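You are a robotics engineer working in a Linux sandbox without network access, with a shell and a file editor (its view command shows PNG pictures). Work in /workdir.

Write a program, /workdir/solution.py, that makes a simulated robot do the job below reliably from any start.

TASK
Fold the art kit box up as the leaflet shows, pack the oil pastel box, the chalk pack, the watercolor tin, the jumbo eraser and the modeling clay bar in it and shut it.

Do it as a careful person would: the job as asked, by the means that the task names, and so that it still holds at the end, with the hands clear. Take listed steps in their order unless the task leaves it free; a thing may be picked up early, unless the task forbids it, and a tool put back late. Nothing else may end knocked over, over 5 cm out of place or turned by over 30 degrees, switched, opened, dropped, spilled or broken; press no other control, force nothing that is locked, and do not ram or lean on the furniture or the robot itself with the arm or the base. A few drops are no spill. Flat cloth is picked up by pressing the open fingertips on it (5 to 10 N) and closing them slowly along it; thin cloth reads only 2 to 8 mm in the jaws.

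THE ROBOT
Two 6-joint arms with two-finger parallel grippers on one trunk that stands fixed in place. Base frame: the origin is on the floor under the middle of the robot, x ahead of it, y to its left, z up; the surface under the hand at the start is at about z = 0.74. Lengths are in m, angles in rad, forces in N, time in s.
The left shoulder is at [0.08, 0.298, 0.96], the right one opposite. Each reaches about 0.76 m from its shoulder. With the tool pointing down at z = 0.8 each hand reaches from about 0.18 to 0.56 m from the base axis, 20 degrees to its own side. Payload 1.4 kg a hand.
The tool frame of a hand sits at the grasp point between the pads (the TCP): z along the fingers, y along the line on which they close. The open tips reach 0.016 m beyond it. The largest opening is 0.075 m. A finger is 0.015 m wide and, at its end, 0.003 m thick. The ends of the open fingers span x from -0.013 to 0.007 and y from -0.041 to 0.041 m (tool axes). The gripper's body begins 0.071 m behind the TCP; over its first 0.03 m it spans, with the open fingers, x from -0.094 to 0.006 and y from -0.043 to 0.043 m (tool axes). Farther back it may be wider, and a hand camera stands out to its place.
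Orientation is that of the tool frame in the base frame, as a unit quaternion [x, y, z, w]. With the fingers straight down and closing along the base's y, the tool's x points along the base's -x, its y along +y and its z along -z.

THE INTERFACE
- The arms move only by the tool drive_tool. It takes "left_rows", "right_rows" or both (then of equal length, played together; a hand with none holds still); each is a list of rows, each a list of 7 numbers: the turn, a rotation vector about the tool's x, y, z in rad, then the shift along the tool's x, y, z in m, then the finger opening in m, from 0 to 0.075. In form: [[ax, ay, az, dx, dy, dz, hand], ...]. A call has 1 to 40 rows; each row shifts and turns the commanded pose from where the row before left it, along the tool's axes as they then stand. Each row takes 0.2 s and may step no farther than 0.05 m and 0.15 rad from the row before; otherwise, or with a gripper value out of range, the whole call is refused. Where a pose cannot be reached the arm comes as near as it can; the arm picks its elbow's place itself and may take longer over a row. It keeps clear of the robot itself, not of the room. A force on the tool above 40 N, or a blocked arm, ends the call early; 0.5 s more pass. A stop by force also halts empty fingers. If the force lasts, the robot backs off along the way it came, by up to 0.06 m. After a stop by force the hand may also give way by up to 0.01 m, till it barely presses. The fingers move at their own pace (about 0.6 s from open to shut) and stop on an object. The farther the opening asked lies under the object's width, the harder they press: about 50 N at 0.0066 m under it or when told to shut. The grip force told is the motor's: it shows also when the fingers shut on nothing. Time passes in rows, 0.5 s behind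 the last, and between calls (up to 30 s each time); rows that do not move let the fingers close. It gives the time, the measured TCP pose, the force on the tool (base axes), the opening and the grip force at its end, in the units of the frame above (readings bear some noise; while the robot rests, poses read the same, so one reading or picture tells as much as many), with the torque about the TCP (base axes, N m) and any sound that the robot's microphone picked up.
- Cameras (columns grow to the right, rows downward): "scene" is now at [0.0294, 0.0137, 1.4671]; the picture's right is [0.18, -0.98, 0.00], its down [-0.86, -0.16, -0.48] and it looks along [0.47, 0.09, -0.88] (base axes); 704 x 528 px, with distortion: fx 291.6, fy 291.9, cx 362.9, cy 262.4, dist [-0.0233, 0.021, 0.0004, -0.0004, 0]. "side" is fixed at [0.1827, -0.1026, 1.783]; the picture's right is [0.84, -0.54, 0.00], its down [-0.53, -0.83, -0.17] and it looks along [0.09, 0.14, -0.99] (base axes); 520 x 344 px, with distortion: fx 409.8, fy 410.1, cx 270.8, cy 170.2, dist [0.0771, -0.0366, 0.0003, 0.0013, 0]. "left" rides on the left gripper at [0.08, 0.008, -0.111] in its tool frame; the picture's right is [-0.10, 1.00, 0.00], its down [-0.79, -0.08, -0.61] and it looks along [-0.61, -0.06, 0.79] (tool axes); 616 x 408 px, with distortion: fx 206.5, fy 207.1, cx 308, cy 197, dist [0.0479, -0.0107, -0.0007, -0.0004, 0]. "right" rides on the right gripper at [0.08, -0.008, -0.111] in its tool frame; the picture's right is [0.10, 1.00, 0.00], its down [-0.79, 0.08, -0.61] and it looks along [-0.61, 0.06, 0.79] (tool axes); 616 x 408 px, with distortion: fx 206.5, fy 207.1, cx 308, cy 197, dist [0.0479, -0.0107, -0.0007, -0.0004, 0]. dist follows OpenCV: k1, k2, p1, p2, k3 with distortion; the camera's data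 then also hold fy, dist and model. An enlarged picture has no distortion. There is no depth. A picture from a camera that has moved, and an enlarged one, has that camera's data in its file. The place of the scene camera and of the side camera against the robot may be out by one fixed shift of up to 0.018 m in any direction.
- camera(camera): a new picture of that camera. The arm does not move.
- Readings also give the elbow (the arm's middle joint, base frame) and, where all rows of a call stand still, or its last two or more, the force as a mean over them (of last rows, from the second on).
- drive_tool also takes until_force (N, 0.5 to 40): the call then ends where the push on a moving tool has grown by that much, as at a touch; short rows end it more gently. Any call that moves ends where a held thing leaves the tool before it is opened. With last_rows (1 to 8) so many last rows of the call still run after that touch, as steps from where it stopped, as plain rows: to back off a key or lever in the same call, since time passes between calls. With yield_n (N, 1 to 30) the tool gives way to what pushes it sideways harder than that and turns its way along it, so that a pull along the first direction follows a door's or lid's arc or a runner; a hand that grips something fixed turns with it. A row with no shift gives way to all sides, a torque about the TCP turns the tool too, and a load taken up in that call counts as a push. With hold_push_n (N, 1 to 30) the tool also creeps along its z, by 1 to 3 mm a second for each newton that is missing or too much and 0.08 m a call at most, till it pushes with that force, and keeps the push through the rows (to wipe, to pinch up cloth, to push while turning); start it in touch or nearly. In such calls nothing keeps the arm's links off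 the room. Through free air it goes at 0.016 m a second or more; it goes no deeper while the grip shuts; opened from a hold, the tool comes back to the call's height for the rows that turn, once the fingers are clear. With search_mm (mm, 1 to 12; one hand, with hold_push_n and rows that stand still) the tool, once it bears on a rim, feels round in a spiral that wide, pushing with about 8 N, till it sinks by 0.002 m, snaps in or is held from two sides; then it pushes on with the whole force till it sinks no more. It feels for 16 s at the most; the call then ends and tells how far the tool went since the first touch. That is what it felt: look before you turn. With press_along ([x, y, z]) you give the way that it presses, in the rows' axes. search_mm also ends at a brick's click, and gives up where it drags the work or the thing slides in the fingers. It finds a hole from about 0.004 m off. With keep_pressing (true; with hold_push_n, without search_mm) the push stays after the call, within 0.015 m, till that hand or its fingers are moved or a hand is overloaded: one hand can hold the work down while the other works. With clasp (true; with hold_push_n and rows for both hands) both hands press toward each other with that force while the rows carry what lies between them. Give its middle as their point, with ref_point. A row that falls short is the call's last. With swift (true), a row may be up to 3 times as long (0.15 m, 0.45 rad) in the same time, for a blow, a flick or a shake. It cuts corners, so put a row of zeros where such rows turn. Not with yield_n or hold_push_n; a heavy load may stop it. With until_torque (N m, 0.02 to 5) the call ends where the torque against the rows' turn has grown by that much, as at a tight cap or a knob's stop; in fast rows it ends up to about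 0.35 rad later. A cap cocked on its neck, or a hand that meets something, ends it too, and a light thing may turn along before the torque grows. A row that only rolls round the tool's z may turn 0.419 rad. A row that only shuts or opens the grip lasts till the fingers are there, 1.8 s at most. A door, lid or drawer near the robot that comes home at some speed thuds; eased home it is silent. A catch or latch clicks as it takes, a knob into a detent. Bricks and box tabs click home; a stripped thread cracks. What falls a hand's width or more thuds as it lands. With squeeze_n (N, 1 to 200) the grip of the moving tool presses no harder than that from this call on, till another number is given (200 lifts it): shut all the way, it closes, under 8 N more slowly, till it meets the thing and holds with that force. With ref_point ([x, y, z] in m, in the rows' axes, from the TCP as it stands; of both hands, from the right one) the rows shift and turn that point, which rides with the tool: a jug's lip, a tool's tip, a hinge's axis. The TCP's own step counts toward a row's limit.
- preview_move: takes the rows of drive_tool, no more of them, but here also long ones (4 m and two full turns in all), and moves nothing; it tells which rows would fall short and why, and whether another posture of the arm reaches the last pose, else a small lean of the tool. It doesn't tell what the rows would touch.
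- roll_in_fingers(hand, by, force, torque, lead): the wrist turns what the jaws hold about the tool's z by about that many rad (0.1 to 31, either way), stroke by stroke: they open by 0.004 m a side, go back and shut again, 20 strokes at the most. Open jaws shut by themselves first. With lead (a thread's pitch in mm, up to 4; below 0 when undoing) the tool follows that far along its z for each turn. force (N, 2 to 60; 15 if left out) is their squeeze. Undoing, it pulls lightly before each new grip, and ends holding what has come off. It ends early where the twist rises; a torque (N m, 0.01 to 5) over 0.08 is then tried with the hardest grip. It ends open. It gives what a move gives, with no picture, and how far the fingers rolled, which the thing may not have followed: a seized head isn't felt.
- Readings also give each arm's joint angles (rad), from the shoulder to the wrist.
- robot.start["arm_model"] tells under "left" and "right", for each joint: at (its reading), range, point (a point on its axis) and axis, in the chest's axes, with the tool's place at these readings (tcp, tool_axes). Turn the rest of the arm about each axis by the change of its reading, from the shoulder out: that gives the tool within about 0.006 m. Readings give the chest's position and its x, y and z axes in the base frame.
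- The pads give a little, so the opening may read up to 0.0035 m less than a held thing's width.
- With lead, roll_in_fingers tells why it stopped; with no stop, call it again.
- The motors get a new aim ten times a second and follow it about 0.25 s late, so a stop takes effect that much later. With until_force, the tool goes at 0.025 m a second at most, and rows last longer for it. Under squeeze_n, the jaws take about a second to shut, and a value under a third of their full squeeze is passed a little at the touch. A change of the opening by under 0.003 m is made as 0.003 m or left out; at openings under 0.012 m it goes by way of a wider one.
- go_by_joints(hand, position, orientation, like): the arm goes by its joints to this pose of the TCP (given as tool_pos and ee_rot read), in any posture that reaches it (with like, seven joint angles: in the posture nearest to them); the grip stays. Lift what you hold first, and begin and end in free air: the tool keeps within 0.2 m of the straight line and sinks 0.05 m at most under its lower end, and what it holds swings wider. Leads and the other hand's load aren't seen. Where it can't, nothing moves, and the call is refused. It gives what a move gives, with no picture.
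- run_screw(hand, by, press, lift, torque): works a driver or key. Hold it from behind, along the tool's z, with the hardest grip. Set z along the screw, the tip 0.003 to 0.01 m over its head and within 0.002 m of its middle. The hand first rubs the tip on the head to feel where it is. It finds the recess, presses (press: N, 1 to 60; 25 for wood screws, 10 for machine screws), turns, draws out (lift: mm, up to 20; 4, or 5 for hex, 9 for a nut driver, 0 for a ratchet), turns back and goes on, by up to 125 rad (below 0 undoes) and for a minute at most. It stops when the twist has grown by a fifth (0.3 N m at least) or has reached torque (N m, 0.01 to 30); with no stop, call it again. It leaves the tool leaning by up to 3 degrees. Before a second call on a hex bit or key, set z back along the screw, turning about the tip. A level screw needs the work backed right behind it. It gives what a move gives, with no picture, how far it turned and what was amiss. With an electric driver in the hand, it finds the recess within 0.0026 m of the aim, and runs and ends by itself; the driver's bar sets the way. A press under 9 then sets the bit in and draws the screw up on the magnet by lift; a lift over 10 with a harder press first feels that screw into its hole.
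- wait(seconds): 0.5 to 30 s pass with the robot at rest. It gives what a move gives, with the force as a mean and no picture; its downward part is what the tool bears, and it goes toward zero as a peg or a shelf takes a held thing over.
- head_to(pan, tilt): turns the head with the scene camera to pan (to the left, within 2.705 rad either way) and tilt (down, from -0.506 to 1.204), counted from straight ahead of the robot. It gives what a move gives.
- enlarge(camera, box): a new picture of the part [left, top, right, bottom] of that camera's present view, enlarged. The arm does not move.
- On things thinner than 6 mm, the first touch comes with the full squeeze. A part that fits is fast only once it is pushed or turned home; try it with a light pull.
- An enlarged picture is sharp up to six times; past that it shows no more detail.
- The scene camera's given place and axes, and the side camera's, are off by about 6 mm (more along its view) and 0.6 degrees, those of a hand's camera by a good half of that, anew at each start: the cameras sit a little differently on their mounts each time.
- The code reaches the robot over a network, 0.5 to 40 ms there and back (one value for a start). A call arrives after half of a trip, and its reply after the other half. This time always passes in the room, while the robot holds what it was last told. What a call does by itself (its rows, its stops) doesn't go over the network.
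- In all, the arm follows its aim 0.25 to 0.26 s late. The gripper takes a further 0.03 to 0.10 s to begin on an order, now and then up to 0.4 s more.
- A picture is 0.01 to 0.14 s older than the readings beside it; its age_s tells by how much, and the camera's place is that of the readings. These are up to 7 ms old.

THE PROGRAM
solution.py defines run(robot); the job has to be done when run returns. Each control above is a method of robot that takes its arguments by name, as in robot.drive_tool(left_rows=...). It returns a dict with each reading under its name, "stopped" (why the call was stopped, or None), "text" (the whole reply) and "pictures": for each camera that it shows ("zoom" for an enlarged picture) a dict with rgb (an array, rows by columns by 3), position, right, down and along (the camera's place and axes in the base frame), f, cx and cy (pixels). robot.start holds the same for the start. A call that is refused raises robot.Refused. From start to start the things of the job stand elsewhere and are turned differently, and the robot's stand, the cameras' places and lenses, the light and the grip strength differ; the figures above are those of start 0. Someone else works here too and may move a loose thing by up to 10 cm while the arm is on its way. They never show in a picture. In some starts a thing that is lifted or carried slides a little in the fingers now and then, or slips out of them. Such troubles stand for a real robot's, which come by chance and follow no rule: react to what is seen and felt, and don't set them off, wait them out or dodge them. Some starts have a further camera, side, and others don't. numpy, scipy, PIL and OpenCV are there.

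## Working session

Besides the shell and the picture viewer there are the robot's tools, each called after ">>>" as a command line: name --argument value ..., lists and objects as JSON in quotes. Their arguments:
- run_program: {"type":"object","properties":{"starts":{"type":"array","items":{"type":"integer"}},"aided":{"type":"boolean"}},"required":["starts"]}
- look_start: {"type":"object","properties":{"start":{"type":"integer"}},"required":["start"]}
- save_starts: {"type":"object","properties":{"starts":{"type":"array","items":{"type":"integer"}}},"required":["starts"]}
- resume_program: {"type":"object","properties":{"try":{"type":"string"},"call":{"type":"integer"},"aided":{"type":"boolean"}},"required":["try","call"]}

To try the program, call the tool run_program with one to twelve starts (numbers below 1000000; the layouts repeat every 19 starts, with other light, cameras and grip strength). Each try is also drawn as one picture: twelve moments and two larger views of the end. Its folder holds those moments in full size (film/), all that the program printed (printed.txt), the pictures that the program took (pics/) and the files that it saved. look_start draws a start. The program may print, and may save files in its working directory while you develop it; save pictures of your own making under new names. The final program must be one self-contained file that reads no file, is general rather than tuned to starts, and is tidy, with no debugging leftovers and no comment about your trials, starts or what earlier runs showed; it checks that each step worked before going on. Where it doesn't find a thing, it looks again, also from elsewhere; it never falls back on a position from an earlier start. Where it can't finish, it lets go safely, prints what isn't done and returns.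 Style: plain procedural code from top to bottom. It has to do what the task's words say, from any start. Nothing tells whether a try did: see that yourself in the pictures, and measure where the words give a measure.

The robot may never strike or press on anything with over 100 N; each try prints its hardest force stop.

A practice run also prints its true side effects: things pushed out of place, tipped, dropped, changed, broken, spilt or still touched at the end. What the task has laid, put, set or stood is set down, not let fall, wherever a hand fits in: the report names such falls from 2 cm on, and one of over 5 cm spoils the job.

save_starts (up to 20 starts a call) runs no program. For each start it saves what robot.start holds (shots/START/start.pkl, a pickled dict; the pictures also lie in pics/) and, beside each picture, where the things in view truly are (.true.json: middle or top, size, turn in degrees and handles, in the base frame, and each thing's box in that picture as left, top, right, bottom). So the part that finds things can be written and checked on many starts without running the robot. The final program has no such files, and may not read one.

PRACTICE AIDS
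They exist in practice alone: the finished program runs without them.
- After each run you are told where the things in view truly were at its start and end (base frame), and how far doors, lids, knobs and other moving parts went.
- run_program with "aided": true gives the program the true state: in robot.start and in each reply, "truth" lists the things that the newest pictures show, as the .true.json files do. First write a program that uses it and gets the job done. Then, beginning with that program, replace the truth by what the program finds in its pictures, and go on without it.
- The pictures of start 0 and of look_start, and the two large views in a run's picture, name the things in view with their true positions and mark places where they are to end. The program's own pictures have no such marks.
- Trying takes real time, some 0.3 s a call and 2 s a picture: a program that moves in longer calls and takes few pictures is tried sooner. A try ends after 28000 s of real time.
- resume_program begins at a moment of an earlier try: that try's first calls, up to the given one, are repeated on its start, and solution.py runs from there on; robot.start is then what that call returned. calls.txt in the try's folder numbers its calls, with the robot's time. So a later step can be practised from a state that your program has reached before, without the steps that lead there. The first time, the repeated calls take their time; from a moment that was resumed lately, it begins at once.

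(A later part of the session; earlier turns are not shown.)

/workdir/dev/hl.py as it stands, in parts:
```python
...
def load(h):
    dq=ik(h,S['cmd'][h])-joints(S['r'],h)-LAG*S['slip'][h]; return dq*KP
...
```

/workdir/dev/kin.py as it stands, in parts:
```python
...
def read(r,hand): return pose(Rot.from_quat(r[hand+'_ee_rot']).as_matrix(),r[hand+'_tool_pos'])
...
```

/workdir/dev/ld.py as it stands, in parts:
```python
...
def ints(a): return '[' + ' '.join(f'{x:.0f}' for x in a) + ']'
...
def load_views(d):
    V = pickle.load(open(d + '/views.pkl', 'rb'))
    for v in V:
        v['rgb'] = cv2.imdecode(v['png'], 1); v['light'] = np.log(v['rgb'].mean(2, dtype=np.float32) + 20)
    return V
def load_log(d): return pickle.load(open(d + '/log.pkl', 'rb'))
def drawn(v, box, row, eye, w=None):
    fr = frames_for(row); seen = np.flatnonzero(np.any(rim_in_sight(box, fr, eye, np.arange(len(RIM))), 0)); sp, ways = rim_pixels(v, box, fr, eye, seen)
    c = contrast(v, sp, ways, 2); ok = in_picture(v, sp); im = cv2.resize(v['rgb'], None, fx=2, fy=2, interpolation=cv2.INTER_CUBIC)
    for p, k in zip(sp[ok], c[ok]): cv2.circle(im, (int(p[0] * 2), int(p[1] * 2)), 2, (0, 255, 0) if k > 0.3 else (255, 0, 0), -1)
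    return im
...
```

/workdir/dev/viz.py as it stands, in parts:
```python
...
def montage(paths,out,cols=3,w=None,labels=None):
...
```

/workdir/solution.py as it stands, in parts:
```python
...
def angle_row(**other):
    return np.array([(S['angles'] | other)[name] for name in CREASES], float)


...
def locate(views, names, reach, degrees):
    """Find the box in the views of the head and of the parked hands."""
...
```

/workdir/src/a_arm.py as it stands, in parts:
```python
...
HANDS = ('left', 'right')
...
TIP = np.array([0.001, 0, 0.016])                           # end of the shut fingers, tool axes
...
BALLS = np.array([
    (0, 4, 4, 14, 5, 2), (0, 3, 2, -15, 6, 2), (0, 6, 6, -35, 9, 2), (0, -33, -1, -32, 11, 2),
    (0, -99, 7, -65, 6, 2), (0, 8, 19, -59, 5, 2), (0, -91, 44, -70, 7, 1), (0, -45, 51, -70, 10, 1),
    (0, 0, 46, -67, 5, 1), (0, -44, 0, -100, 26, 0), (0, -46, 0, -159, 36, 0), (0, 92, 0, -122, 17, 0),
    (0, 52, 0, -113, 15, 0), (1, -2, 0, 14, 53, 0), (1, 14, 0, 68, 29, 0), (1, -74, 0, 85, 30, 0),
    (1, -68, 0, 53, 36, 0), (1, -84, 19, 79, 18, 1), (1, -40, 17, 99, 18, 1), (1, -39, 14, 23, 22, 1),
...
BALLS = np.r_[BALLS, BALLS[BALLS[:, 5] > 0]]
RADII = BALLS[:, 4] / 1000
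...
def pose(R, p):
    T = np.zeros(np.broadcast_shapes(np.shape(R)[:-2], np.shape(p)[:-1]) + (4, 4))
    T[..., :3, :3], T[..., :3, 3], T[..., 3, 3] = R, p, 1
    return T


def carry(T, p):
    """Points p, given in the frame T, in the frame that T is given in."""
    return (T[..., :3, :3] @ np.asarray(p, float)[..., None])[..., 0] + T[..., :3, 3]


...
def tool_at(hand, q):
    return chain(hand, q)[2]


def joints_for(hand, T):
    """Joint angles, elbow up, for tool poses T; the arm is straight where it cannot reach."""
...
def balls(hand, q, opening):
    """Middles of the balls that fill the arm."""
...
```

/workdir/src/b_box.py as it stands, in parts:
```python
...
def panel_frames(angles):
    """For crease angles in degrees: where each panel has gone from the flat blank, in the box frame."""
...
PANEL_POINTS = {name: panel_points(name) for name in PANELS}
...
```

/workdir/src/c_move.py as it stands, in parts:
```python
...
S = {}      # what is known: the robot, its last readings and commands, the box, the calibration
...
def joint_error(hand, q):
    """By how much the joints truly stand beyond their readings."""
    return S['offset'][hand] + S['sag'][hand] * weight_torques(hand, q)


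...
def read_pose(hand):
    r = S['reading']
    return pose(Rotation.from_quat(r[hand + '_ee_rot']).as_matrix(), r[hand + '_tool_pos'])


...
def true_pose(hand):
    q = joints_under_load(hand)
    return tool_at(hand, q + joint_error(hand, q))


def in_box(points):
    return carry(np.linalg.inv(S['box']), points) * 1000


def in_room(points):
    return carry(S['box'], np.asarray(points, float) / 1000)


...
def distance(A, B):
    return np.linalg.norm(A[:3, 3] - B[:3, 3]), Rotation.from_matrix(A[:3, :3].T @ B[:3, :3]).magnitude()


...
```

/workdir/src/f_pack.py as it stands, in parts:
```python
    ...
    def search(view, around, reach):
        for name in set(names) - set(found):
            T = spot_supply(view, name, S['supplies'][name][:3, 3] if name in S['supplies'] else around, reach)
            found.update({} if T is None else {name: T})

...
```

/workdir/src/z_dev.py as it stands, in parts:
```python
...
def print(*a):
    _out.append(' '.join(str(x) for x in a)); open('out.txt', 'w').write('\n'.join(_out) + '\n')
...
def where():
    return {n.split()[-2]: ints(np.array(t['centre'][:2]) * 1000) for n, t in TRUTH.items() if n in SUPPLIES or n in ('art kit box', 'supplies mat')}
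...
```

View /workdir/runs/094_start18/film.png

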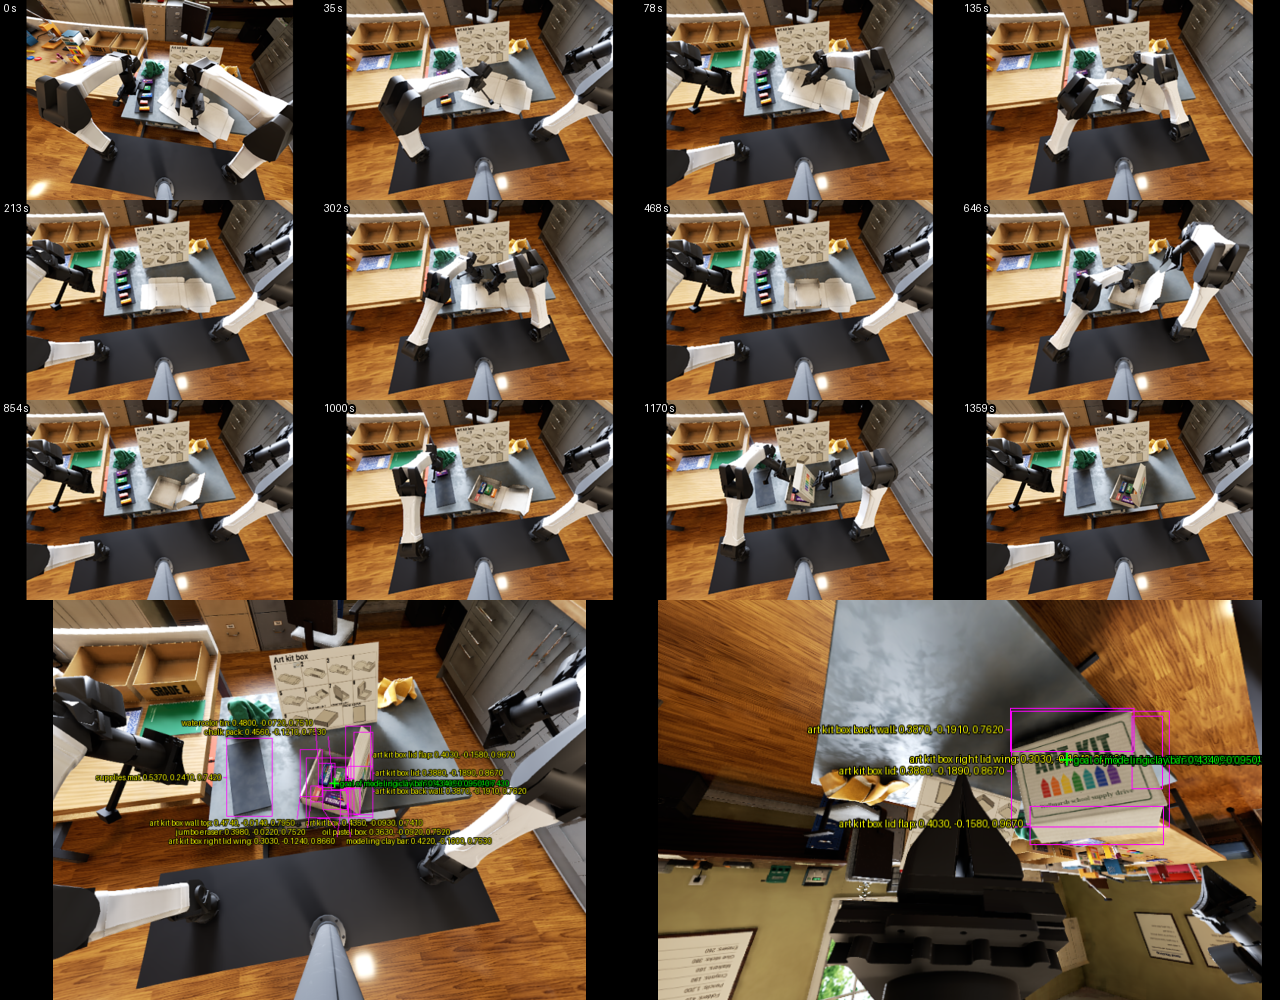

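```bash
cd /workdir; cat > dev/stops.py <<'E'
exec(open('/workdir/dev/ld.py').read())
for d in sys.argv[1:]:
    L=load_log(d)
    for i,e in enumerate(L):
        r=e['r']
        if r.get('stopped'):
            S.update(L[i-1]['S']); print(d,i,r['stopped'][:70],{k:len(v) if hasattr(v,'__len__') else v for k,v in e['kw'].items()})
            n=int(re.search(r'row (\d+)',r['stopped'])[1])
            for h in HANDS:
                T=L[i-1]['S']['told'][h].copy()
                for row in e['kw'].get(h+'_rows',[])[:n]: T=T@pose(Rotation.from_rotvec(row[:3]).as_matrix(),row[3:6])
                for j in (i-1,i):
                    S['reading']=L[j]['r']; P=read_pose(h); q=joints_for(h,P); A=tool_at(h,q+joint_error(h,q))
                    print('   ',h,j,'tip',ints(in_box(carry(A,TIP))),'F',L[j]['r'][h+'_force'],'q',q, '' if j<i else f"told-read {ints(1000*(T-P)[:3,3])} {distance(T,P)} dq {joints_for(h,T)-q}")
            q={h:joints_for(h,read_pose(h)) for h in HANDS}; c={h:balls(h,q[h]+joint_error(h,q[h]),0.04) for h in HANDS}
            D=cdist(c['left'],c['right'])-RADII-RADII[:,None]; k=np.unravel_index(D.argmin(),D.shape); print('    gap',D.min().round(3),BALLS[k[0]],BALLS[k[1]])
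E
python3 dev/stops.py runs/094_start18 runs/094_start12 runs/094_start9 runs/094_start10; grep -A6 '^== 373' runs/094_start10/out.txt | cut -c1-300
```

```text
runs/094_start18 84 stopped in row 8 (right hand): the arm was blocked; the commanded pose {'right_rows': 8}
    left 83 tip [26 4 -1] F [-4.8, -0.1, 18.3] q [ 1.05  1.08  1.31  0.29  2.13 -0.86] 
    left 84 tip [29 4 6] F [1.6, -3.4, 0.0] q [ 1.05  1.07  1.31  0.28  2.16 -0.87] told-read [-37 39 -88] (np.float64(0.10351173890101507), 0.27391502230152415) dq [-0.02  0.12  0.04  0.06 -0.18  0.03]
    right 83 tip [124 8 1] F [15.6, 1.6, 2.0] q [ 0.39  1.19  0.83  1.    1.32 -0.89] 
    right 84 tip [126 9 34] F [-2.3, -1.6, -0.2] q [ 0.39  1.07  0.93  0.96  1.34 -0.91] told-read [-107 -3 -9] (np.float64(0.10721003273389092), 0.439544364420728) dq [ 0.04  0.03  0.03  0.33 -0.1   0.09]
    gap 0.047 [ 0.  4.  4. 14.  5.  2.] [ 0.  4.  4. 14.  5.  2.]
runs/094_start18 94 stopped in row 10 (left hand): the force on the tool passed its limit  {'left_rows': 10}
    left 93 tip [-48 -2 13] F [0.6, -0.6, 2.6] q [ 1.05  0.84  1.54  0.49  1.67 -1.48] 
    left 94 tip [-53 -5 5] F [-0.6, 0.8, 2.9] q [ 1.05  0.86  1.54  0.48  1.64 -1.48] told-read [-37 51 -59] (np.float64(0.08683018122290691), 0.2308698289008093) dq [ 0.01  0.1   0.06  0.07 -0.02  0.02]
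    right 93 tip [118 5 13] F [6.1, 2.6, -0.3] q [ 0.38  1.21  0.73  1.11  1.29 -0.88] 
    right 94 tip [120 6 14] F [-1.4, -0.4, 0.5] q [ 0.38  1.2   0.75  1.1   1.29 -0.88] told-read [15 2 6] (np.float64(0.016314728499775777), 0.06958954208858112) dq [ 0.   -0.01 -0.   -0.05  0.02 -0.01]
    gap 0.015 [  1. -68.   0.  53.  36.   0.] [ 2. -2.  0.  6. 66.  0.]
runs/094_start12 71 stopped in row 10 (left hand): the arm was blocked; the commanded pose {'left_rows': 10}
    left 70 tip [-24 1 12] F [0.6, -0.5, 1.4] q [ 1.18  1.    1.41  0.07  1.92 -1.05] 
    left 71 tip [-20 -3 8] F [1.8, -0.4, 0.0] q [ 1.18  1.03  1.4   0.03  1.93 -1.06] told-read [-48 64 -96] (np.float64(0.1250235729317779), 0.35506458713129563) dq [-0.    0.11  0.05  0.18 -0.13  0.04]
    right 70 tip [130 9 12] F [9.9, 3.3, -1.7] q [ 0.29  1.23  0.7   1.22  1.42 -1.13] 
    right 71 tip [130 10 11] F [-0.7, 0.0, 0.2] q [ 0.29  1.24  0.69  1.23  1.42 -1.13] told-read [5 -1 11] (np.float64(0.011845475941130649), 0.031196468732345422) dq [-0.   -0.03  0.02 -0.02  0.01  0.  ]
    gap 0.013 [  1. -68.   0.  53.  36.   0.] [  3.   0.   0. 170.  48.   0.]
runs/094_start10 123 stopped in row 3 (left hand): the arm was blocked (hand on something o {'left_rows': 6, 'squeeze_n': 200}
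    left 122 tip [-140 27 6] F [1.2, 0.2, 2.0] q [ 1.23  0.95  1.29  0.55  1.52 -0.51] 
    left 123 tip [-140 27 6] F [0.3, 0.8, 0.3] q [ 1.23  0.94  1.3   0.55  1.52 -0.51] told-read [1 7 13] (np.float64(0.014476181695907062), 0.009929001273004397) dq [-0.   -0.04  0.02  0.02  0.01 -0.  ]
    right 122 tip [-32 -2 0] F [1.5, -0.9, 17.8] q [ 0.01  0.78  1.91  0.53  0.86 -0.09] 
    right 123 tip [-35 2 6] F [0.7, -1.2, 0.8] q [ 0.    0.77  1.9   0.55  0.83 -0.08] told-read [-3 -29 -52] (np.float64(0.05943566310369021), 0.23241457287194955) dq [ 0.01  0.07  0.03 -0.12  0.22 -0.06]
    gap 0.017 [  0. -99.   7. -65.   6.   2.] [   0.   92.    0. -122.   17.    0.]
== 373.3 near {'near': 14}
plan 2.69 left [-136 28 16] [[0.2, 0.94, -0.26], [0.05, -0.27, -0.96]] [-30.   0.   3.] [[-1.0, 0.0, 0.0], [0.0, 0.64, -0.77]]
trouble: no way for the arms: left hand would fall short: row 2 (row 2: the arm would meet the robot's body; short by 0.007 m and 0.017 rad; no clear posture reaches the last pose from here; it does with the tool turned by [0.052,
look 9 @129 m0.98 0.395 -0.167 7  | err [-0 0] 0.4
== 398.7 near move
plan carry right [111 0 75]
131 left |r [110 9 70] e[1 -2 -6] F[-1 1 4] w30 |box [4 -12 2] -354 0 near_front=1
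```

```bash
cd /workdir; grep -v '^[0-9]* \(push\|off\|feel\|seat\) \|^plan' runs/094_start9/out.txt | cut -c1-200 | sed 's/|r .*|box/|box/; s/|l .*|box/|box/' | head -62 | tail -60
```

```text
found 47 {'chalk': '[412 242]err [-5 -1] 0', 'clay': '[225 188]err [-3 -4] 1', 'jumbo': '[277 212]err [-5 -4] 2', 'pastel': '[489 247]err [-6 -0] 0', 'watercolor': '[343 214]err [-5 -3] 1'} missing se
== 97.8 far {'far': 14}
54 fold |box [-0 -4 1] -8 0 far=33
look 0 @61 m1.00 0.395 -0.118 -7 far=13(13) | err [1 0] -0.0
== 141.3 far {'far': 86, 'far front': -28, 'far back': -28}
68 fold |box [-2 -5 1] -8 0 far=160 far_front=-76 far_back=-76
look 1 @75 m0.99 0.394 -0.119 -7 far=94(94) far_front=-42(-41) far_back=-41(-41) | err [0 -0] -0.4
== 184.5 near {'near': 14}
81 fold |box [-0 -4 1] -8 0 near=34
look 2 @87 m1.00 0.394 -0.119 -7 near=13(12) | err [1 -0] -0.6
== 214.7 near {'near': 86, 'near front': -28, 'near back': -28}
93 fold |box [1 -4 1] -8 0 near=160 near_front=-76 near_back=-76
look 3 @99 m0.99 0.395 -0.119 -7 near=94(94) near_front=-42(-42) near_back=-42(-42) | err [-0 -0] -0.3
== 248.1 far front {'far front': 83}
103 fold |box [-4 -6 1] -7 0 far_front=5 top=1
look 4 @109 m0.98 0.392 -0.120 -6 far_front=4(5) | err [-0 -0] -0.2
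== 272.6 far front {'far front': 83}
113 fold |box [-0 -4 1] -7 0 far=91 far_front=155
look 5 @119 m0.99 0.391 -0.120 -6 far_front=83(81) | err [-0 0] -0.2
== 296.7 near back {'near back': 83}
123 fold |box [3 -0 1] -7 0 near_back=5
look 6 @129 m0.99 0.394 -0.116 -7 near_back=8(5) | err [-0 0] -0.7
== 320.5 near back {'near back': 83}
133 fold |box [-0 -3 1] -7 0 near=95 near_back=161
look 7 @139 m0.99 0.394 -0.115 -6 near_back=84(85) | err [-0 -1] -0.7
== 344.6 near front {'near front': 83}
143 fold |box [0 -5 1] -7 0 near=86 near_front=159
look 8 @149 m1.00 0.395 -0.115 -6 near=92(85) near_front=89(83) | err [0 1] -0.6
== 369.0 far back {'far back': 83}
153 fold |box [-0 -4 1] -7 0 far_back=160
look 9 @159 m0.98 0.395 -0.115 -6 far_back=78(83) near=92(85) near_front=90(83) | err [0 -0] -0.7
== 399.2 inner {'front': 10, 'top': 4, 'inner': 3}
165 fold |box [-0 -4 1] -7 0 front=18 top=50 inner=15
look 10 @171 m0.98 0.395 -0.115 -6 front=6(5) top=14(23) inner=5(1) far_back=78(83) near=92(85) near_front=90(83) | err [0 -1] -0.7
== 424.5 inner {'front': 10, 'top': 54, 'inner': 3}
177 fold |box [-1 -4 1] -7 0 far=85 front=0 top=91 inner=16
look 11 @183 m0.98 0.395 -0.115 -6 front=10(10) top=50(48) inner=2(4) far_back=78(83) near=92(85) near_front=90(83) | err [0 -0] -0.6
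== 457.6 inner {'front': 43, 'top': 55, 'inner': 3}
187 fold |box [-0 -4 1] -7 0 far_front=95 near_front=96 front=91
look 12 @193 m0.95 0.395 -0.115 -6 front=44(43) top=52(48) inner=-0(4) far_front=83(95) far_back=78(83) near=92(85) near_front=90(83) | err [-0 -0] -0.6
== 482.9 inner {'far': 90, 'near': 90, 'far front': 90, 'near front': 90, 'front': 90, 'top': 82, 'inner': 97}
197 fold |box [3 -5 1] -7 0 near=90 far_front=90 near_front=90 front=90 top=70 inner=110
   ! 198 ['heard: click, click']
look 13 @208 m0.94 0.398 -0.115 -6 front=89(90) top=84(81) inner=98(98) far=90(90) far_front=96(90) far_back=78(83) near=91(90) near_front=100(90) | err [0 1] -0.7
== 516.9 back {'back': 4, 'lid': 5}
214 fold |box [-0 -5 1] -7 0 back=12 flap=3
look 14 @220 m0.94 0.398 -0.115 -6 back=-0(-0) lid=5(4) far_front=96(90) far_back=78(83) near_front=100(90) | err [0 1] -0.7
== 540.3 back {'back': 30, 'lid': 27}
224 fold |box [-0 -6 1] -7 0 near_back=88 back=56 lid=37 flap=-6
look 15 @231 m0.66 0.395 -0.144 -6 front=55(90) top=40(81) inner=2(98) back=24(20) lid=23(23) flap=45(0) far_wing=9(0) far_front=55(90) far_back=108(83) near=97(90) near_wing=10(0) near_front=54(90) n
== 569.4 back move
233 left |box [22 84 1] -24 0 lid=23
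look 16 @238 m0.72 0.420 -0.072 -23 front=72(90) top=93(81) inner=4(98) back=37(20) lid=-4(23) flap=49(0) far_wing=14(0) far_front=-44(90) far_back=100(83) near_wing=13(0) near_front=67(90) near_back=
== 593.7 far wing move
240 left |box [-11 -4 1] -26 0 far=90 back=18
look 17 @245 m0.74 0.403 -0.076 -25 front=77(90) top=91(81) inner=2(98) back=27(18) lid=7(24) flap=43(0) far_wing=14(0) far_front=-46(90) far_back=99(84) near_wing=8(0) near_front=69(90) near_back=99(
trouble: no posture found
look 18 @250 m0.79 0.405 -0.070 -25 front=83(90) top=92(81) inner=2(98) back=20(18) lid=16(24) flap=31(0) far_wing=17(0) far_front=-51(90) far_back=94(84) near_wing=8(0) near_front=86(90) near_back=96
trouble: no posture found
look 19 @255 m0.85 0.407 -0.069 -25 top=93(81) inner=2(98) back=14(18) lid=25(24) flap=20(0) far_wing=18(0) far_front=-51(90) far_back=83(84) near_wing=8(0) near_back=92(85) | err [1 -3] -0.3
```

```bash
cd /workdir; cat dev/looks.py; cat /tmp/reg.sh; python3 - <<'E'
import pickle
for s,ks in ((18,(18,19,20,21,22,23,24,25)),(9,(14,15,16))):
    K=pickle.load(open(f'runs/094_start{s}/looks.pkl','rb'))
    for k in ks: print(s,k,{n:(round(K[k]['angles'][n]),round(K[k]['true'][n])) for n in ('back','lid','flap','far wing','near wing')},K[k]['names'])
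E
```

```text
"""replay the looks of some runs offline"""
exec(open('/workdir/dev/ld.py').read())
import os
quiet=os.environ.get('Q'); tot=0; nbad=0; ms=[]
for d in sys.argv[1:]:
    d,_,sel=d.partition(':'); L=load_log(d); W=load_views(d); K=pickle.load(open(d+'/looks.pkl','rb')); S.update(L[-1]['S']); S['skew']=dict.fromkeys(HANDS,np.eye(4)); print(d)
    prev=None
    for i,k in enumerate(K):
        if sel and i not in eval(sel) or k['truebox'] is None: continue
        e=dict(k['expected']); names=k.get('names') or list(e)
        for s in ('far','near'):
            if e.get(s)==86: e|={s+' front':-28,s+' back':-28}
        old=k['old']|{n:K[i-1]['true'][n] for n in CREASES if i and abs(k['old'][n]-K[i-1]['true'][n])>7}
        S['box']=k['oldbox']; S['angles']=old|e
        if e.get('inner')==97: e|=dict.fromkeys(('far','near','far front','near front'),90); S['angles']|=e; names=list(e)
        t=time.time(); S.update(locate(W[k['views'][0]:k['views'][0]+3],names,24,8)); T=k['true']; tot+=time.time()-t
        d_=np.linalg.inv(k['gauge']@k['truebox'])@S['box']; ms.append(S['match'])
        bad=[n for n in CREASES if abs(S['angles'][n]-T[n])>6]; nbad+=len(bad)
        if bad or not quiet or S['match']<0.78 or np.abs(d_[:2,3]).max()>0.003: print(i,f"m{S['match']:.2f} {time.time()-t:.1f}s",' '.join(f"{n.replace(' ','_')}={a:.0f}({T[n]:.0f})" for n,a in S['angles'].items() if n!='floor' and (n in e and not quiet or n in bad)),'err',ints(d_[:2,3]*1000),round(np.degrees(d_[1,0]),1))
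print('n',len(ms),'bad',nbad,'time',round(tot),'match',np.percentile(ms,[0,10,50]))
cd /workdir; export OMP_NUM_THREADS=1; Q=1 python3 dev/looks.py runs/083_start9 "runs/084_start9:[0,1]" runs/086_start9 runs/087_start9 runs/083_start24 > /tmp/o1.txt 2>&1 & Q=1 python3 dev/looks.py "runs/088_start9:range(6)" "runs/089_start9:range(9)" "runs/091_start9:range(1,11)" > /tmp/o2.txt 2>&1; wait; cat /tmp/o1.txt /tmp/o2.txt
18 18 {'back': (42, 42), 'lid': (24, 24), 'flap': (0, 1), 'far wing': (0, 0), 'near wing': (0, 0)} ['back', 'lid']
18 19 {'back': (42, 41), 'lid': (23, 25), 'flap': (0, -1), 'far wing': (71, 71), 'near wing': (0, 0)} ['far wing', 'back']
18 20 {'back': (43, 40), 'lid': (20, 24), 'flap': (0, -1), 'far wing': (99, 98), 'near wing': (-2, 0)} ['far wing', 'back']
18 21 {'back': (44, 42), 'lid': (18, 20), 'flap': (-3, -1), 'far wing': (99, 98), 'near wing': (68, 70)} ['near wing', 'back']
18 22 {'back': (44, 42), 'lid': (22, 24), 'flap': (-2, -1), 'far wing': (100, 98), 'near wing': (68, 70)} ['near wing', 'back']
18 23 {'back': (43, 43), 'lid': (26, 25), 'flap': (-3, -1), 'far wing': (99, 98), 'near wing': (72, 70)} ['near wing', 'back']
18 24 {'back': (44, 42), 'lid': (22, 25), 'flap': (-1, -1), 'far wing': (99, 98), 'near wing': (96, 98)} ['near wing', 'back']
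18 25 {'back': (8, 5), 'lid': (17, 20), 'flap': (58, 56), 'far wing': (99, 98), 'near wing': (96, 98)} ['back', 'lid', 'flap']
9 14 {'back': (0, 0), 'lid': (5, 4), 'flap': (0, 1), 'far wing': (0, 0), 'near wing': (0, 0)} ['back', 'lid']
9 15 {'back': (24, 20), 'lid': (23, 23), 'flap': (45, 0), 'far wing': (9, 0), 'near wing': (10, 0)} ['back', 'lid']
9 16 {'back': (37, 20), 'lid': (-4, 23), 'flap': (49, 0), 'far wing': (14, 0), 'near wing': (13, 0)} ['back']
```

```bash
cd /workdir; cat > /tmp/t20.py <<'E'
exec(open('/workdir/dev/ld.py').read())
d,i=sys.argv[1],int(sys.argv[2]); L=load_log(d); W=load_views(d); K=pickle.load(open(d+'/looks.pkl','rb')); k=K[i]
vs=W[k['views'][0]:k['views'][0]+3]; S.update(L[vs[0]['log']-1]['S']); print(k['views'],k['names'],k['expected'],S['skew']['left'][:3,3],S['skew']['right'][:3,3])
S['box']=k['oldbox']; S['angles']=k['old']|k['expected']; S.update(locate(vs,k['names'],24,8)); print(S['match'],{n:(round(a),round(k['true'].get(n,0))) for n,a in S['angles'].items()})
B=k['gauge']@k['truebox']; print(ints(1000*(np.linalg.inv(B)@S['box'])[:2,3]))
ims=[drawn(v,S['box'],angle_row(),v['eye']@S['skew'].get(v['camera'],np.eye(4))) for v in vs]
montage(ims,'/tmp/m.png',cols=2,w=750)
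E
python3 /tmp/t20.py runs/094_start9 15; ls -dt runs/* | head -12; head -3 runs/092*/out.txt | cut -c1-200
```

```text
(69, 73) ['back', 'lid'] {'back': 30, 'lid': 27} [-0. -0.  0.] [ 0. -0. -0.]
0.35658914728682173 {'floor': (0, 0), 'front': (88, 90), 'top': (84, 81), 'inner': (98, 98), 'back': (30, 20), 'lid': (20, 23), 'flap': (0, 0), 'far': (90, 89), 'far wing': (0, 0), 'far front': (96, 90), 'far back': (78, 83), 'near': (91, 90), 'near wing': (0, 0), 'near front': (100, 90), 'near back': (84, 85)}
[1 -31]
runs/094_start18
runs/094_start9
runs/094_start10
runs/094_start12
runs/093_start15
runs/093_start18
runs/093_start4
runs/093_start6
runs/092_start18
runs/092_start4
runs/091_start9
runs/090_start9
==> runs/092_start18/out.txt <==
TROUBLE 7 the left hand cannot reach
end t 6.2
box 0.488 -0.094 -27  {'kit': '[488 -94]', 'pastel': '[667 253]', 'chalk': '[588 254]', 'watercolor': '[517 233]', 'jumbo': '[452 236]', 'clay': '[396 216]', 'supplies': '[537 241]'}

==> runs/092_start4/out.txt <==
TROUBLE 7 the left hand cannot reach
end t 5.3
box 0.318 -0.240 4  {'kit': '[318 -240]', 'pastel': '[188 151]', 'chalk': '[267 148]', 'watercolor': '[338 168]', 'jumbo': '[403 164]', 'clay': '[459 183]', 'supplies': '[317 160]'}
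```

View /tmp/m.png

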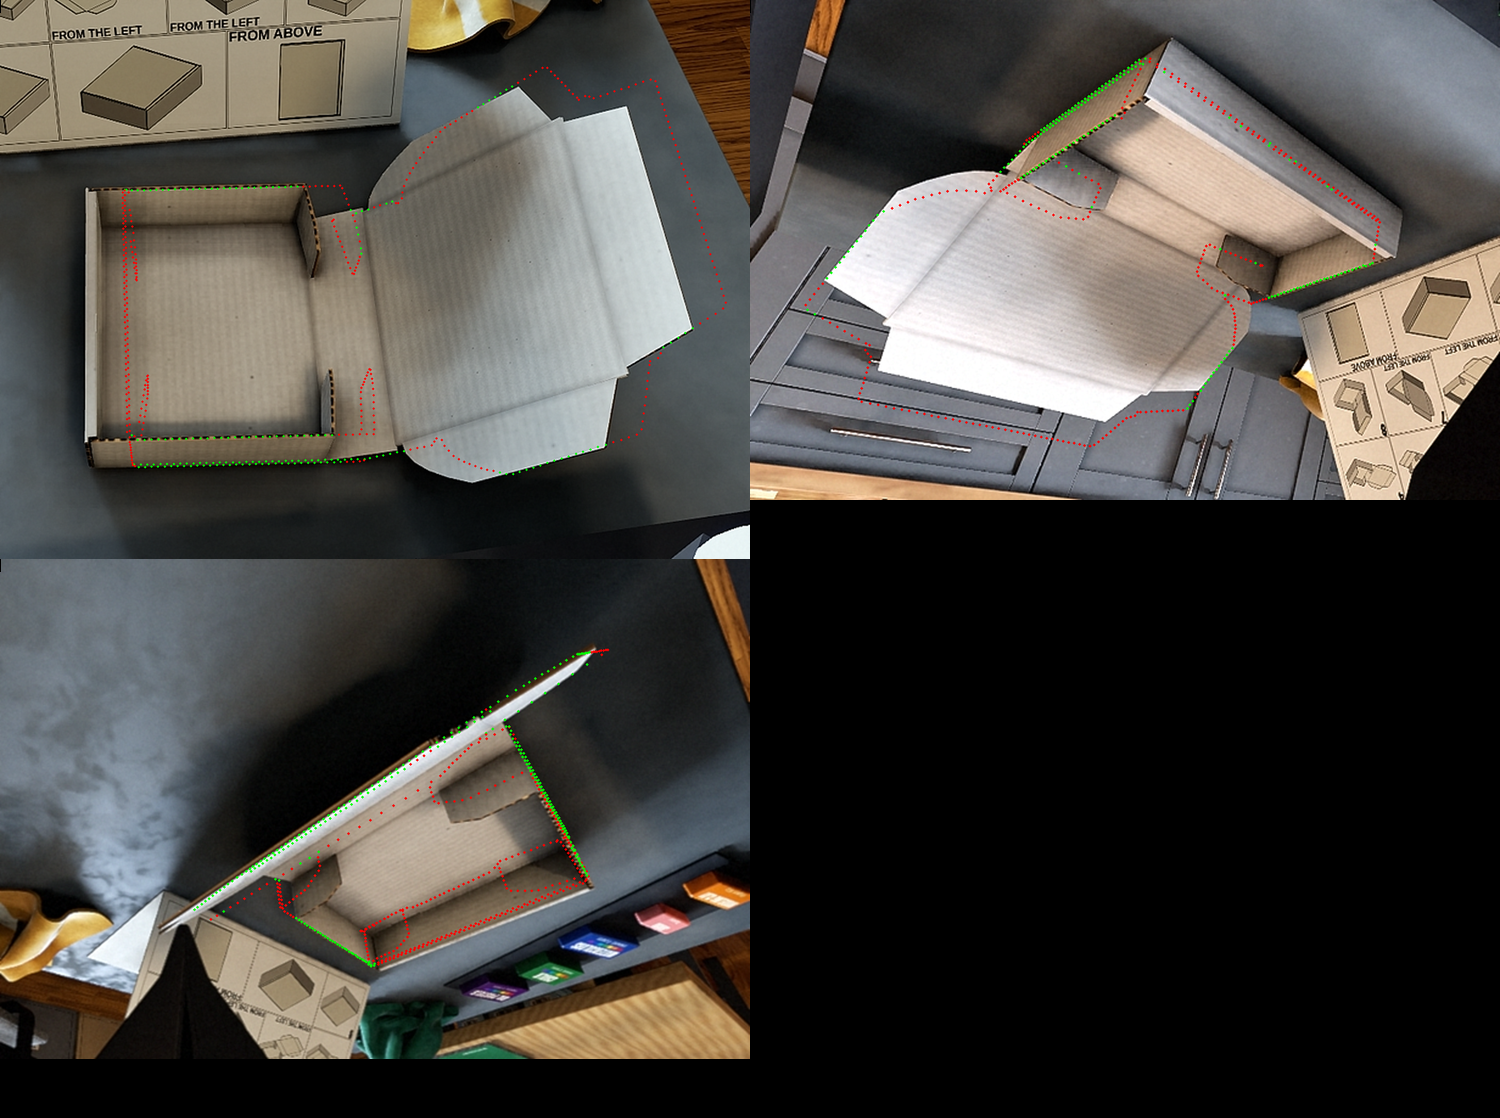

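```bash
cd /workdir; grep -A4 '^== .*\(front\|back\) {.\(far\|near\) \(front\|back\)' runs/094_start9/out.txt | grep -v '^--\| off ' | cut -c1-190; echo; grep -A1 '^== .*\(front\|back\) {.\(far\|near\) \(front\|back\)' runs/094_start18/out.txt | grep plan; cat > /tmp/t21.py <<'E'
exec(open('/workdir/dev/ld.py').read())
L=load_log('runs/094_start18')
for j in (93,104,105):
    S.update(L[j]['S']); S['reading']=L[j]['r']; h='left'; T=true_pose(h); print(j,ints(in_box(carry(T,TIP))),(S['box'][:3,:3].T@T[:3,:3]).T.round(2).tolist(),L[j]['TRUE']['near'])
    A=dict(S['angles'],near=89); pts=np.concatenate([carry(fr,PANEL_POINTS[n]) for n,fr in panel_frames(A).items() if 'near' in n and 'wing' not in n]); P=carry(np.linalg.inv(T),in_room(pts))*1000
    P=P[(P[:,0]>-110)&(P[:,0]<20)&(abs(P[:,1])<55)]; print(P[np.argsort(P[:,2])[:6]].round())
L=load_log('runs/094_start10')
for j in (121,122,123):
    S.update(L[j]['S']); S['reading']=L[j]['r']; h='left'; q=joints_for(h,read_pose(h)); c=balls(h,q,0.075)
    dx, dz = c[..., 0] - 0.165, c[..., 2] - 0.872; g=np.where((dx > 0) & (dz > 0), np.hypot(dx, dz), np.maximum(dx, dz))-RADII; k=np.argsort(g)[:3]; print(j,g[k],BALLS[k],c[k],L[j]['r']['stopped'])
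print(L[123]['r']['text'][:400])
E
python3 /tmp/t21.py;  grep -A2 '^== 373' runs/094_start10/out.txt | tail -1 | cut -c1-500
```

```text
== 248.1 far front {'far front': 83}
plan 1.8 left [126 135 65] [[0.26, 0.79, -0.55], [-0.0, -0.57, -0.82]] [  0. -10.   3.] [[-0.03, -0.81, -0.58], [-0.32, 0.56, -0.77]]
102 push |l [99 138 13] e[-1 1 -5] F[-1 0 2] w60 |r [2 -9 7] e[2 1 4] F[-0 0 -13] w0 |box [0 -4 1] -8 0 far_front=-16
103 fold |l [102 56 32] e[-1 -0 2] F[0 -0 -0] w17 |r [-2 -10 7] e[-2 0 4] F[0 1 -13] w0 |box [-4 -6 1] -7 0 far_front=5 top=1
== 272.6 far front {'far front': 83}
plan 1.27 left [126 135 65] [[0.0, 0.82, -0.57], [-0.0, -0.57, -0.82]] [  0. -10.   3.] [[-0.03, -0.81, -0.58], [-0.32, 0.56, -0.77]]
112 push |l [98 137 15] e[-2 1 -3] F[1 -0 -0] w60 |r [2 -9 7] e[2 1 4] F[-0 1 -13] w0 |box [-0 -4 1] -7 0 
113 fold |l [104 64 31] e[1 7 1] F[0 -1 -1] w17 |r [2 -9 7] e[2 1 4] F[-0 1 -13] w0 |box [-0 -4 1] -7 0 far=91 far_front=155
== 296.7 near back {'near back': 83}
plan 1.49 right [-126 -138 65] [[0.0, -0.91, -0.42], [-0.0, 0.42, -0.91]] [ 0. 10.  3.] [[-0.93, 0.3, -0.21], [0.14, -0.24, -0.96]]
122 push |l [-3 8 4] e[-3 -2 -2] F[0 1 -10] w0 |r [-110 -142 16] e[-10 -1 -2] F[1 0 -1] w60 |box [0 -4 1] -7 0 near_back=-30
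123 fold |l [-2 11 4] e[-2 1 -2] F[-0 1 -10] w0 |r [-101 -59 29] e[2 2 -1] F[-0 -0 -0] w17 |box [3 -0 1] -7 0 near_back=5
== 320.5 near back {'near back': 83}
plan 1.39 right [-126 -135 65] [[-0.0, -0.82, -0.57], [0.0, 0.57, -0.82]] [ 0. 10.  3.] [[-0.76, 0.6, -0.26], [0.14, -0.24, -0.96]]
132 push |l [-4 9 4] e[-4 -1 -2] F[0 1 -11] w0 |r [-99 -136 17] e[1 1 -1] F[0 0 -1] w60 |box [0 -4 1] -7 0 
133 fold |l [-4 10 4] e[-4 -0 -1] F[0 0 -11] w0 |r [-101 -58 28] e[2 -2 -2] F[0 2 -3] w17 |box [-0 -3 1] -7 0 near=95 near_back=161
== 344.6 near front {'near front': 83}
plan 0.75 left [-126 135 65] [[0.0, 0.82, -0.57], [0.14, -0.57, -0.81]] [  0. -10.   3.] [[-0.94, -0.34, 0.05], [-0.0, -0.14, -0.99]]
142 push |l [-106 140 15] e[-6 4 -3] F[1 -1 -0] w60 |r [1 -7 4] e[1 3 1] F[-0 -0 -14] w0 |box [-0 -4 1] -7 0 near_front=-25
143 fold |l [-106 58 30] e[-1 2 -0] F[-0 -0 0] w17 |r [1 -7 4] e[1 3 1] F[-0 -0 -14] w0 |box [0 -5 1] -7 0 near=86 near_front=159
== 369.0 far back {'far back': 83}
plan 1.05 right [126 -132 65] [[-0.0, 0.97, 0.26], [-0.14, 0.26, -0.96]] [ 0. 10.  3.] [[0.5, 0.87, -0.0], [0.12, -0.07, -0.99]]
152 push |l [-4 9 3] e[-4 -1 -2] F[0 0 -12] w0 |r [105 -136 13] e[5 -2 -5] F[-0 0 0] w60 |box [-0 -4 1] -7 0 far=88 far_back=-20
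153 fold |l [-4 9 3] e[-4 -1 -2] F[0 0 -12] w0 |r [107 -54 29] e[2 0 -1] F[0 0 -1] w17 |box [-0 -4 1] -7 0 far_back=160

plan 1.54 left [126 135 65] [[0.0, 0.82, -0.57], [-0.0, -0.57, -0.82]] [  0. -10.   3.] [[0.38, -0.66, -0.64], [-0.32, 0.56, -0.77]]
plan 1.0 right [-126 -138 65] [[-0.0, -0.91, -0.42], [0.14, 0.42, -0.9]] [ 0. 10.  3.] [[-0.18, 0.95, -0.27], [-0.0, -0.28, -0.96]]
plan 0.74 left [-126 135 65] [[-0.0, 0.82, -0.57], [0.14, -0.57, -0.81]] [  0. -10.   3.] [[-0.5, -0.86, -0.12], [0.0, 0.14, -0.99]]
plan 1.05 right [126 -132 65] [[0.0, 0.97, 0.26], [-0.14, 0.26, -0.96]] [ 0. 10.  3.] [[-0.67, 0.68, -0.3], [0.41, 0.0, -0.91]]
93 [-48 -2 13] [[0.76, 0.65, 0.06], [0.62, -0.74, 0.26], [0.21, -0.16, -0.96]] 88.7
[[-26. -51. -42.]
 [-31. -45. -41.]
 [-28. -49. -41.]
 [-36. -39. -40.]
 [-33. -43. -39.]
 [-41. -33. -38.]]
104 [-57 -1 5] [[0.76, 0.65, 0.06], [0.62, -0.75, 0.24], [0.2, -0.15, -0.97]] 68.4
[[-10. -55. -49.]
 [-15. -49. -47.]
 [-11. -54. -47.]
 [-20. -43. -46.]
 [-16. -48. -46.]
 [-25. -38. -45.]]
105 [-55 0 5] [[0.76, 0.65, 0.06], [0.62, -0.75, 0.24], [0.2, -0.14, -0.97]] 68.2
[[-17. -50. -48.]
 [-13. -54. -47.]
 [-22. -44. -46.]
 [-18. -48. -46.]
 [-27. -38. -45.]
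 [-23. -43. -45.]]
121 [0.01 0.01 0.01] [[  0. -45.  51. -70.  10.   1.]
 [  0. -99.   7. -65.   6.   2.]
 [  0. -91.  44. -70.   7.   1.]] [[ 0.18 -0.19  0.85]
 [ 0.18 -0.24  0.87]
 [ 0.18 -0.23  0.87]] None
122 [0.01 0.01 0.01] [[  0. -45.  51. -70.  10.   1.]
 [  0. -99.   7. -65.   6.   2.]
 [  0. -91.  44. -70.   7.   1.]] [[ 0.18 -0.19  0.84]
 [ 0.18 -0.24  0.86]
 [ 0.18 -0.23  0.86]] None
123 [0.01 0.01 0.01] [[  0. -45.  51. -70.  10.   1.]
 [  0. -99.   7. -65.   6.   2.]
 [  0. -91.  44. -70.   7.   1.]] [[ 0.18 -0.19  0.84]
 [ 0.18 -0.24  0.86]
 [ 0.18 -0.23  0.86]] stopped in row 3 (left hand): the arm was blocked (hand on something outside); the commanded pose is now the measured one
time: 390.4
left_tool_pos: [0.2456, -0.1755, 0.7704]
left_ee_rot: [0.752, 0.635, -0.083, 0.156]
left_force: [0.3, 0.8, 0.3]
left_moment: [0.03, 0.04, 0.01]
left_gripper_width: 0.075
left_grasp_force: 0.0
left_joint angles: [1.225, 0.944, 0.0, 1.293, 0.552, 1.524, -0.508]
left_elbow: [0.1388, 0.0801, 1.1149]
right_tool_pos: [0.3661, -0.1888, 0.7624]
right_ee_rot: [-0.021, 0.931, 0.363, -0.029]
righ
trouble: no way for the arms: left hand would fall short: row 2 (row 2: the arm would meet the robot's body; short by 0.007 m and 0.017 rad; no clear posture reaches the last pose from here; it does with the tool turned by [0.052,
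```

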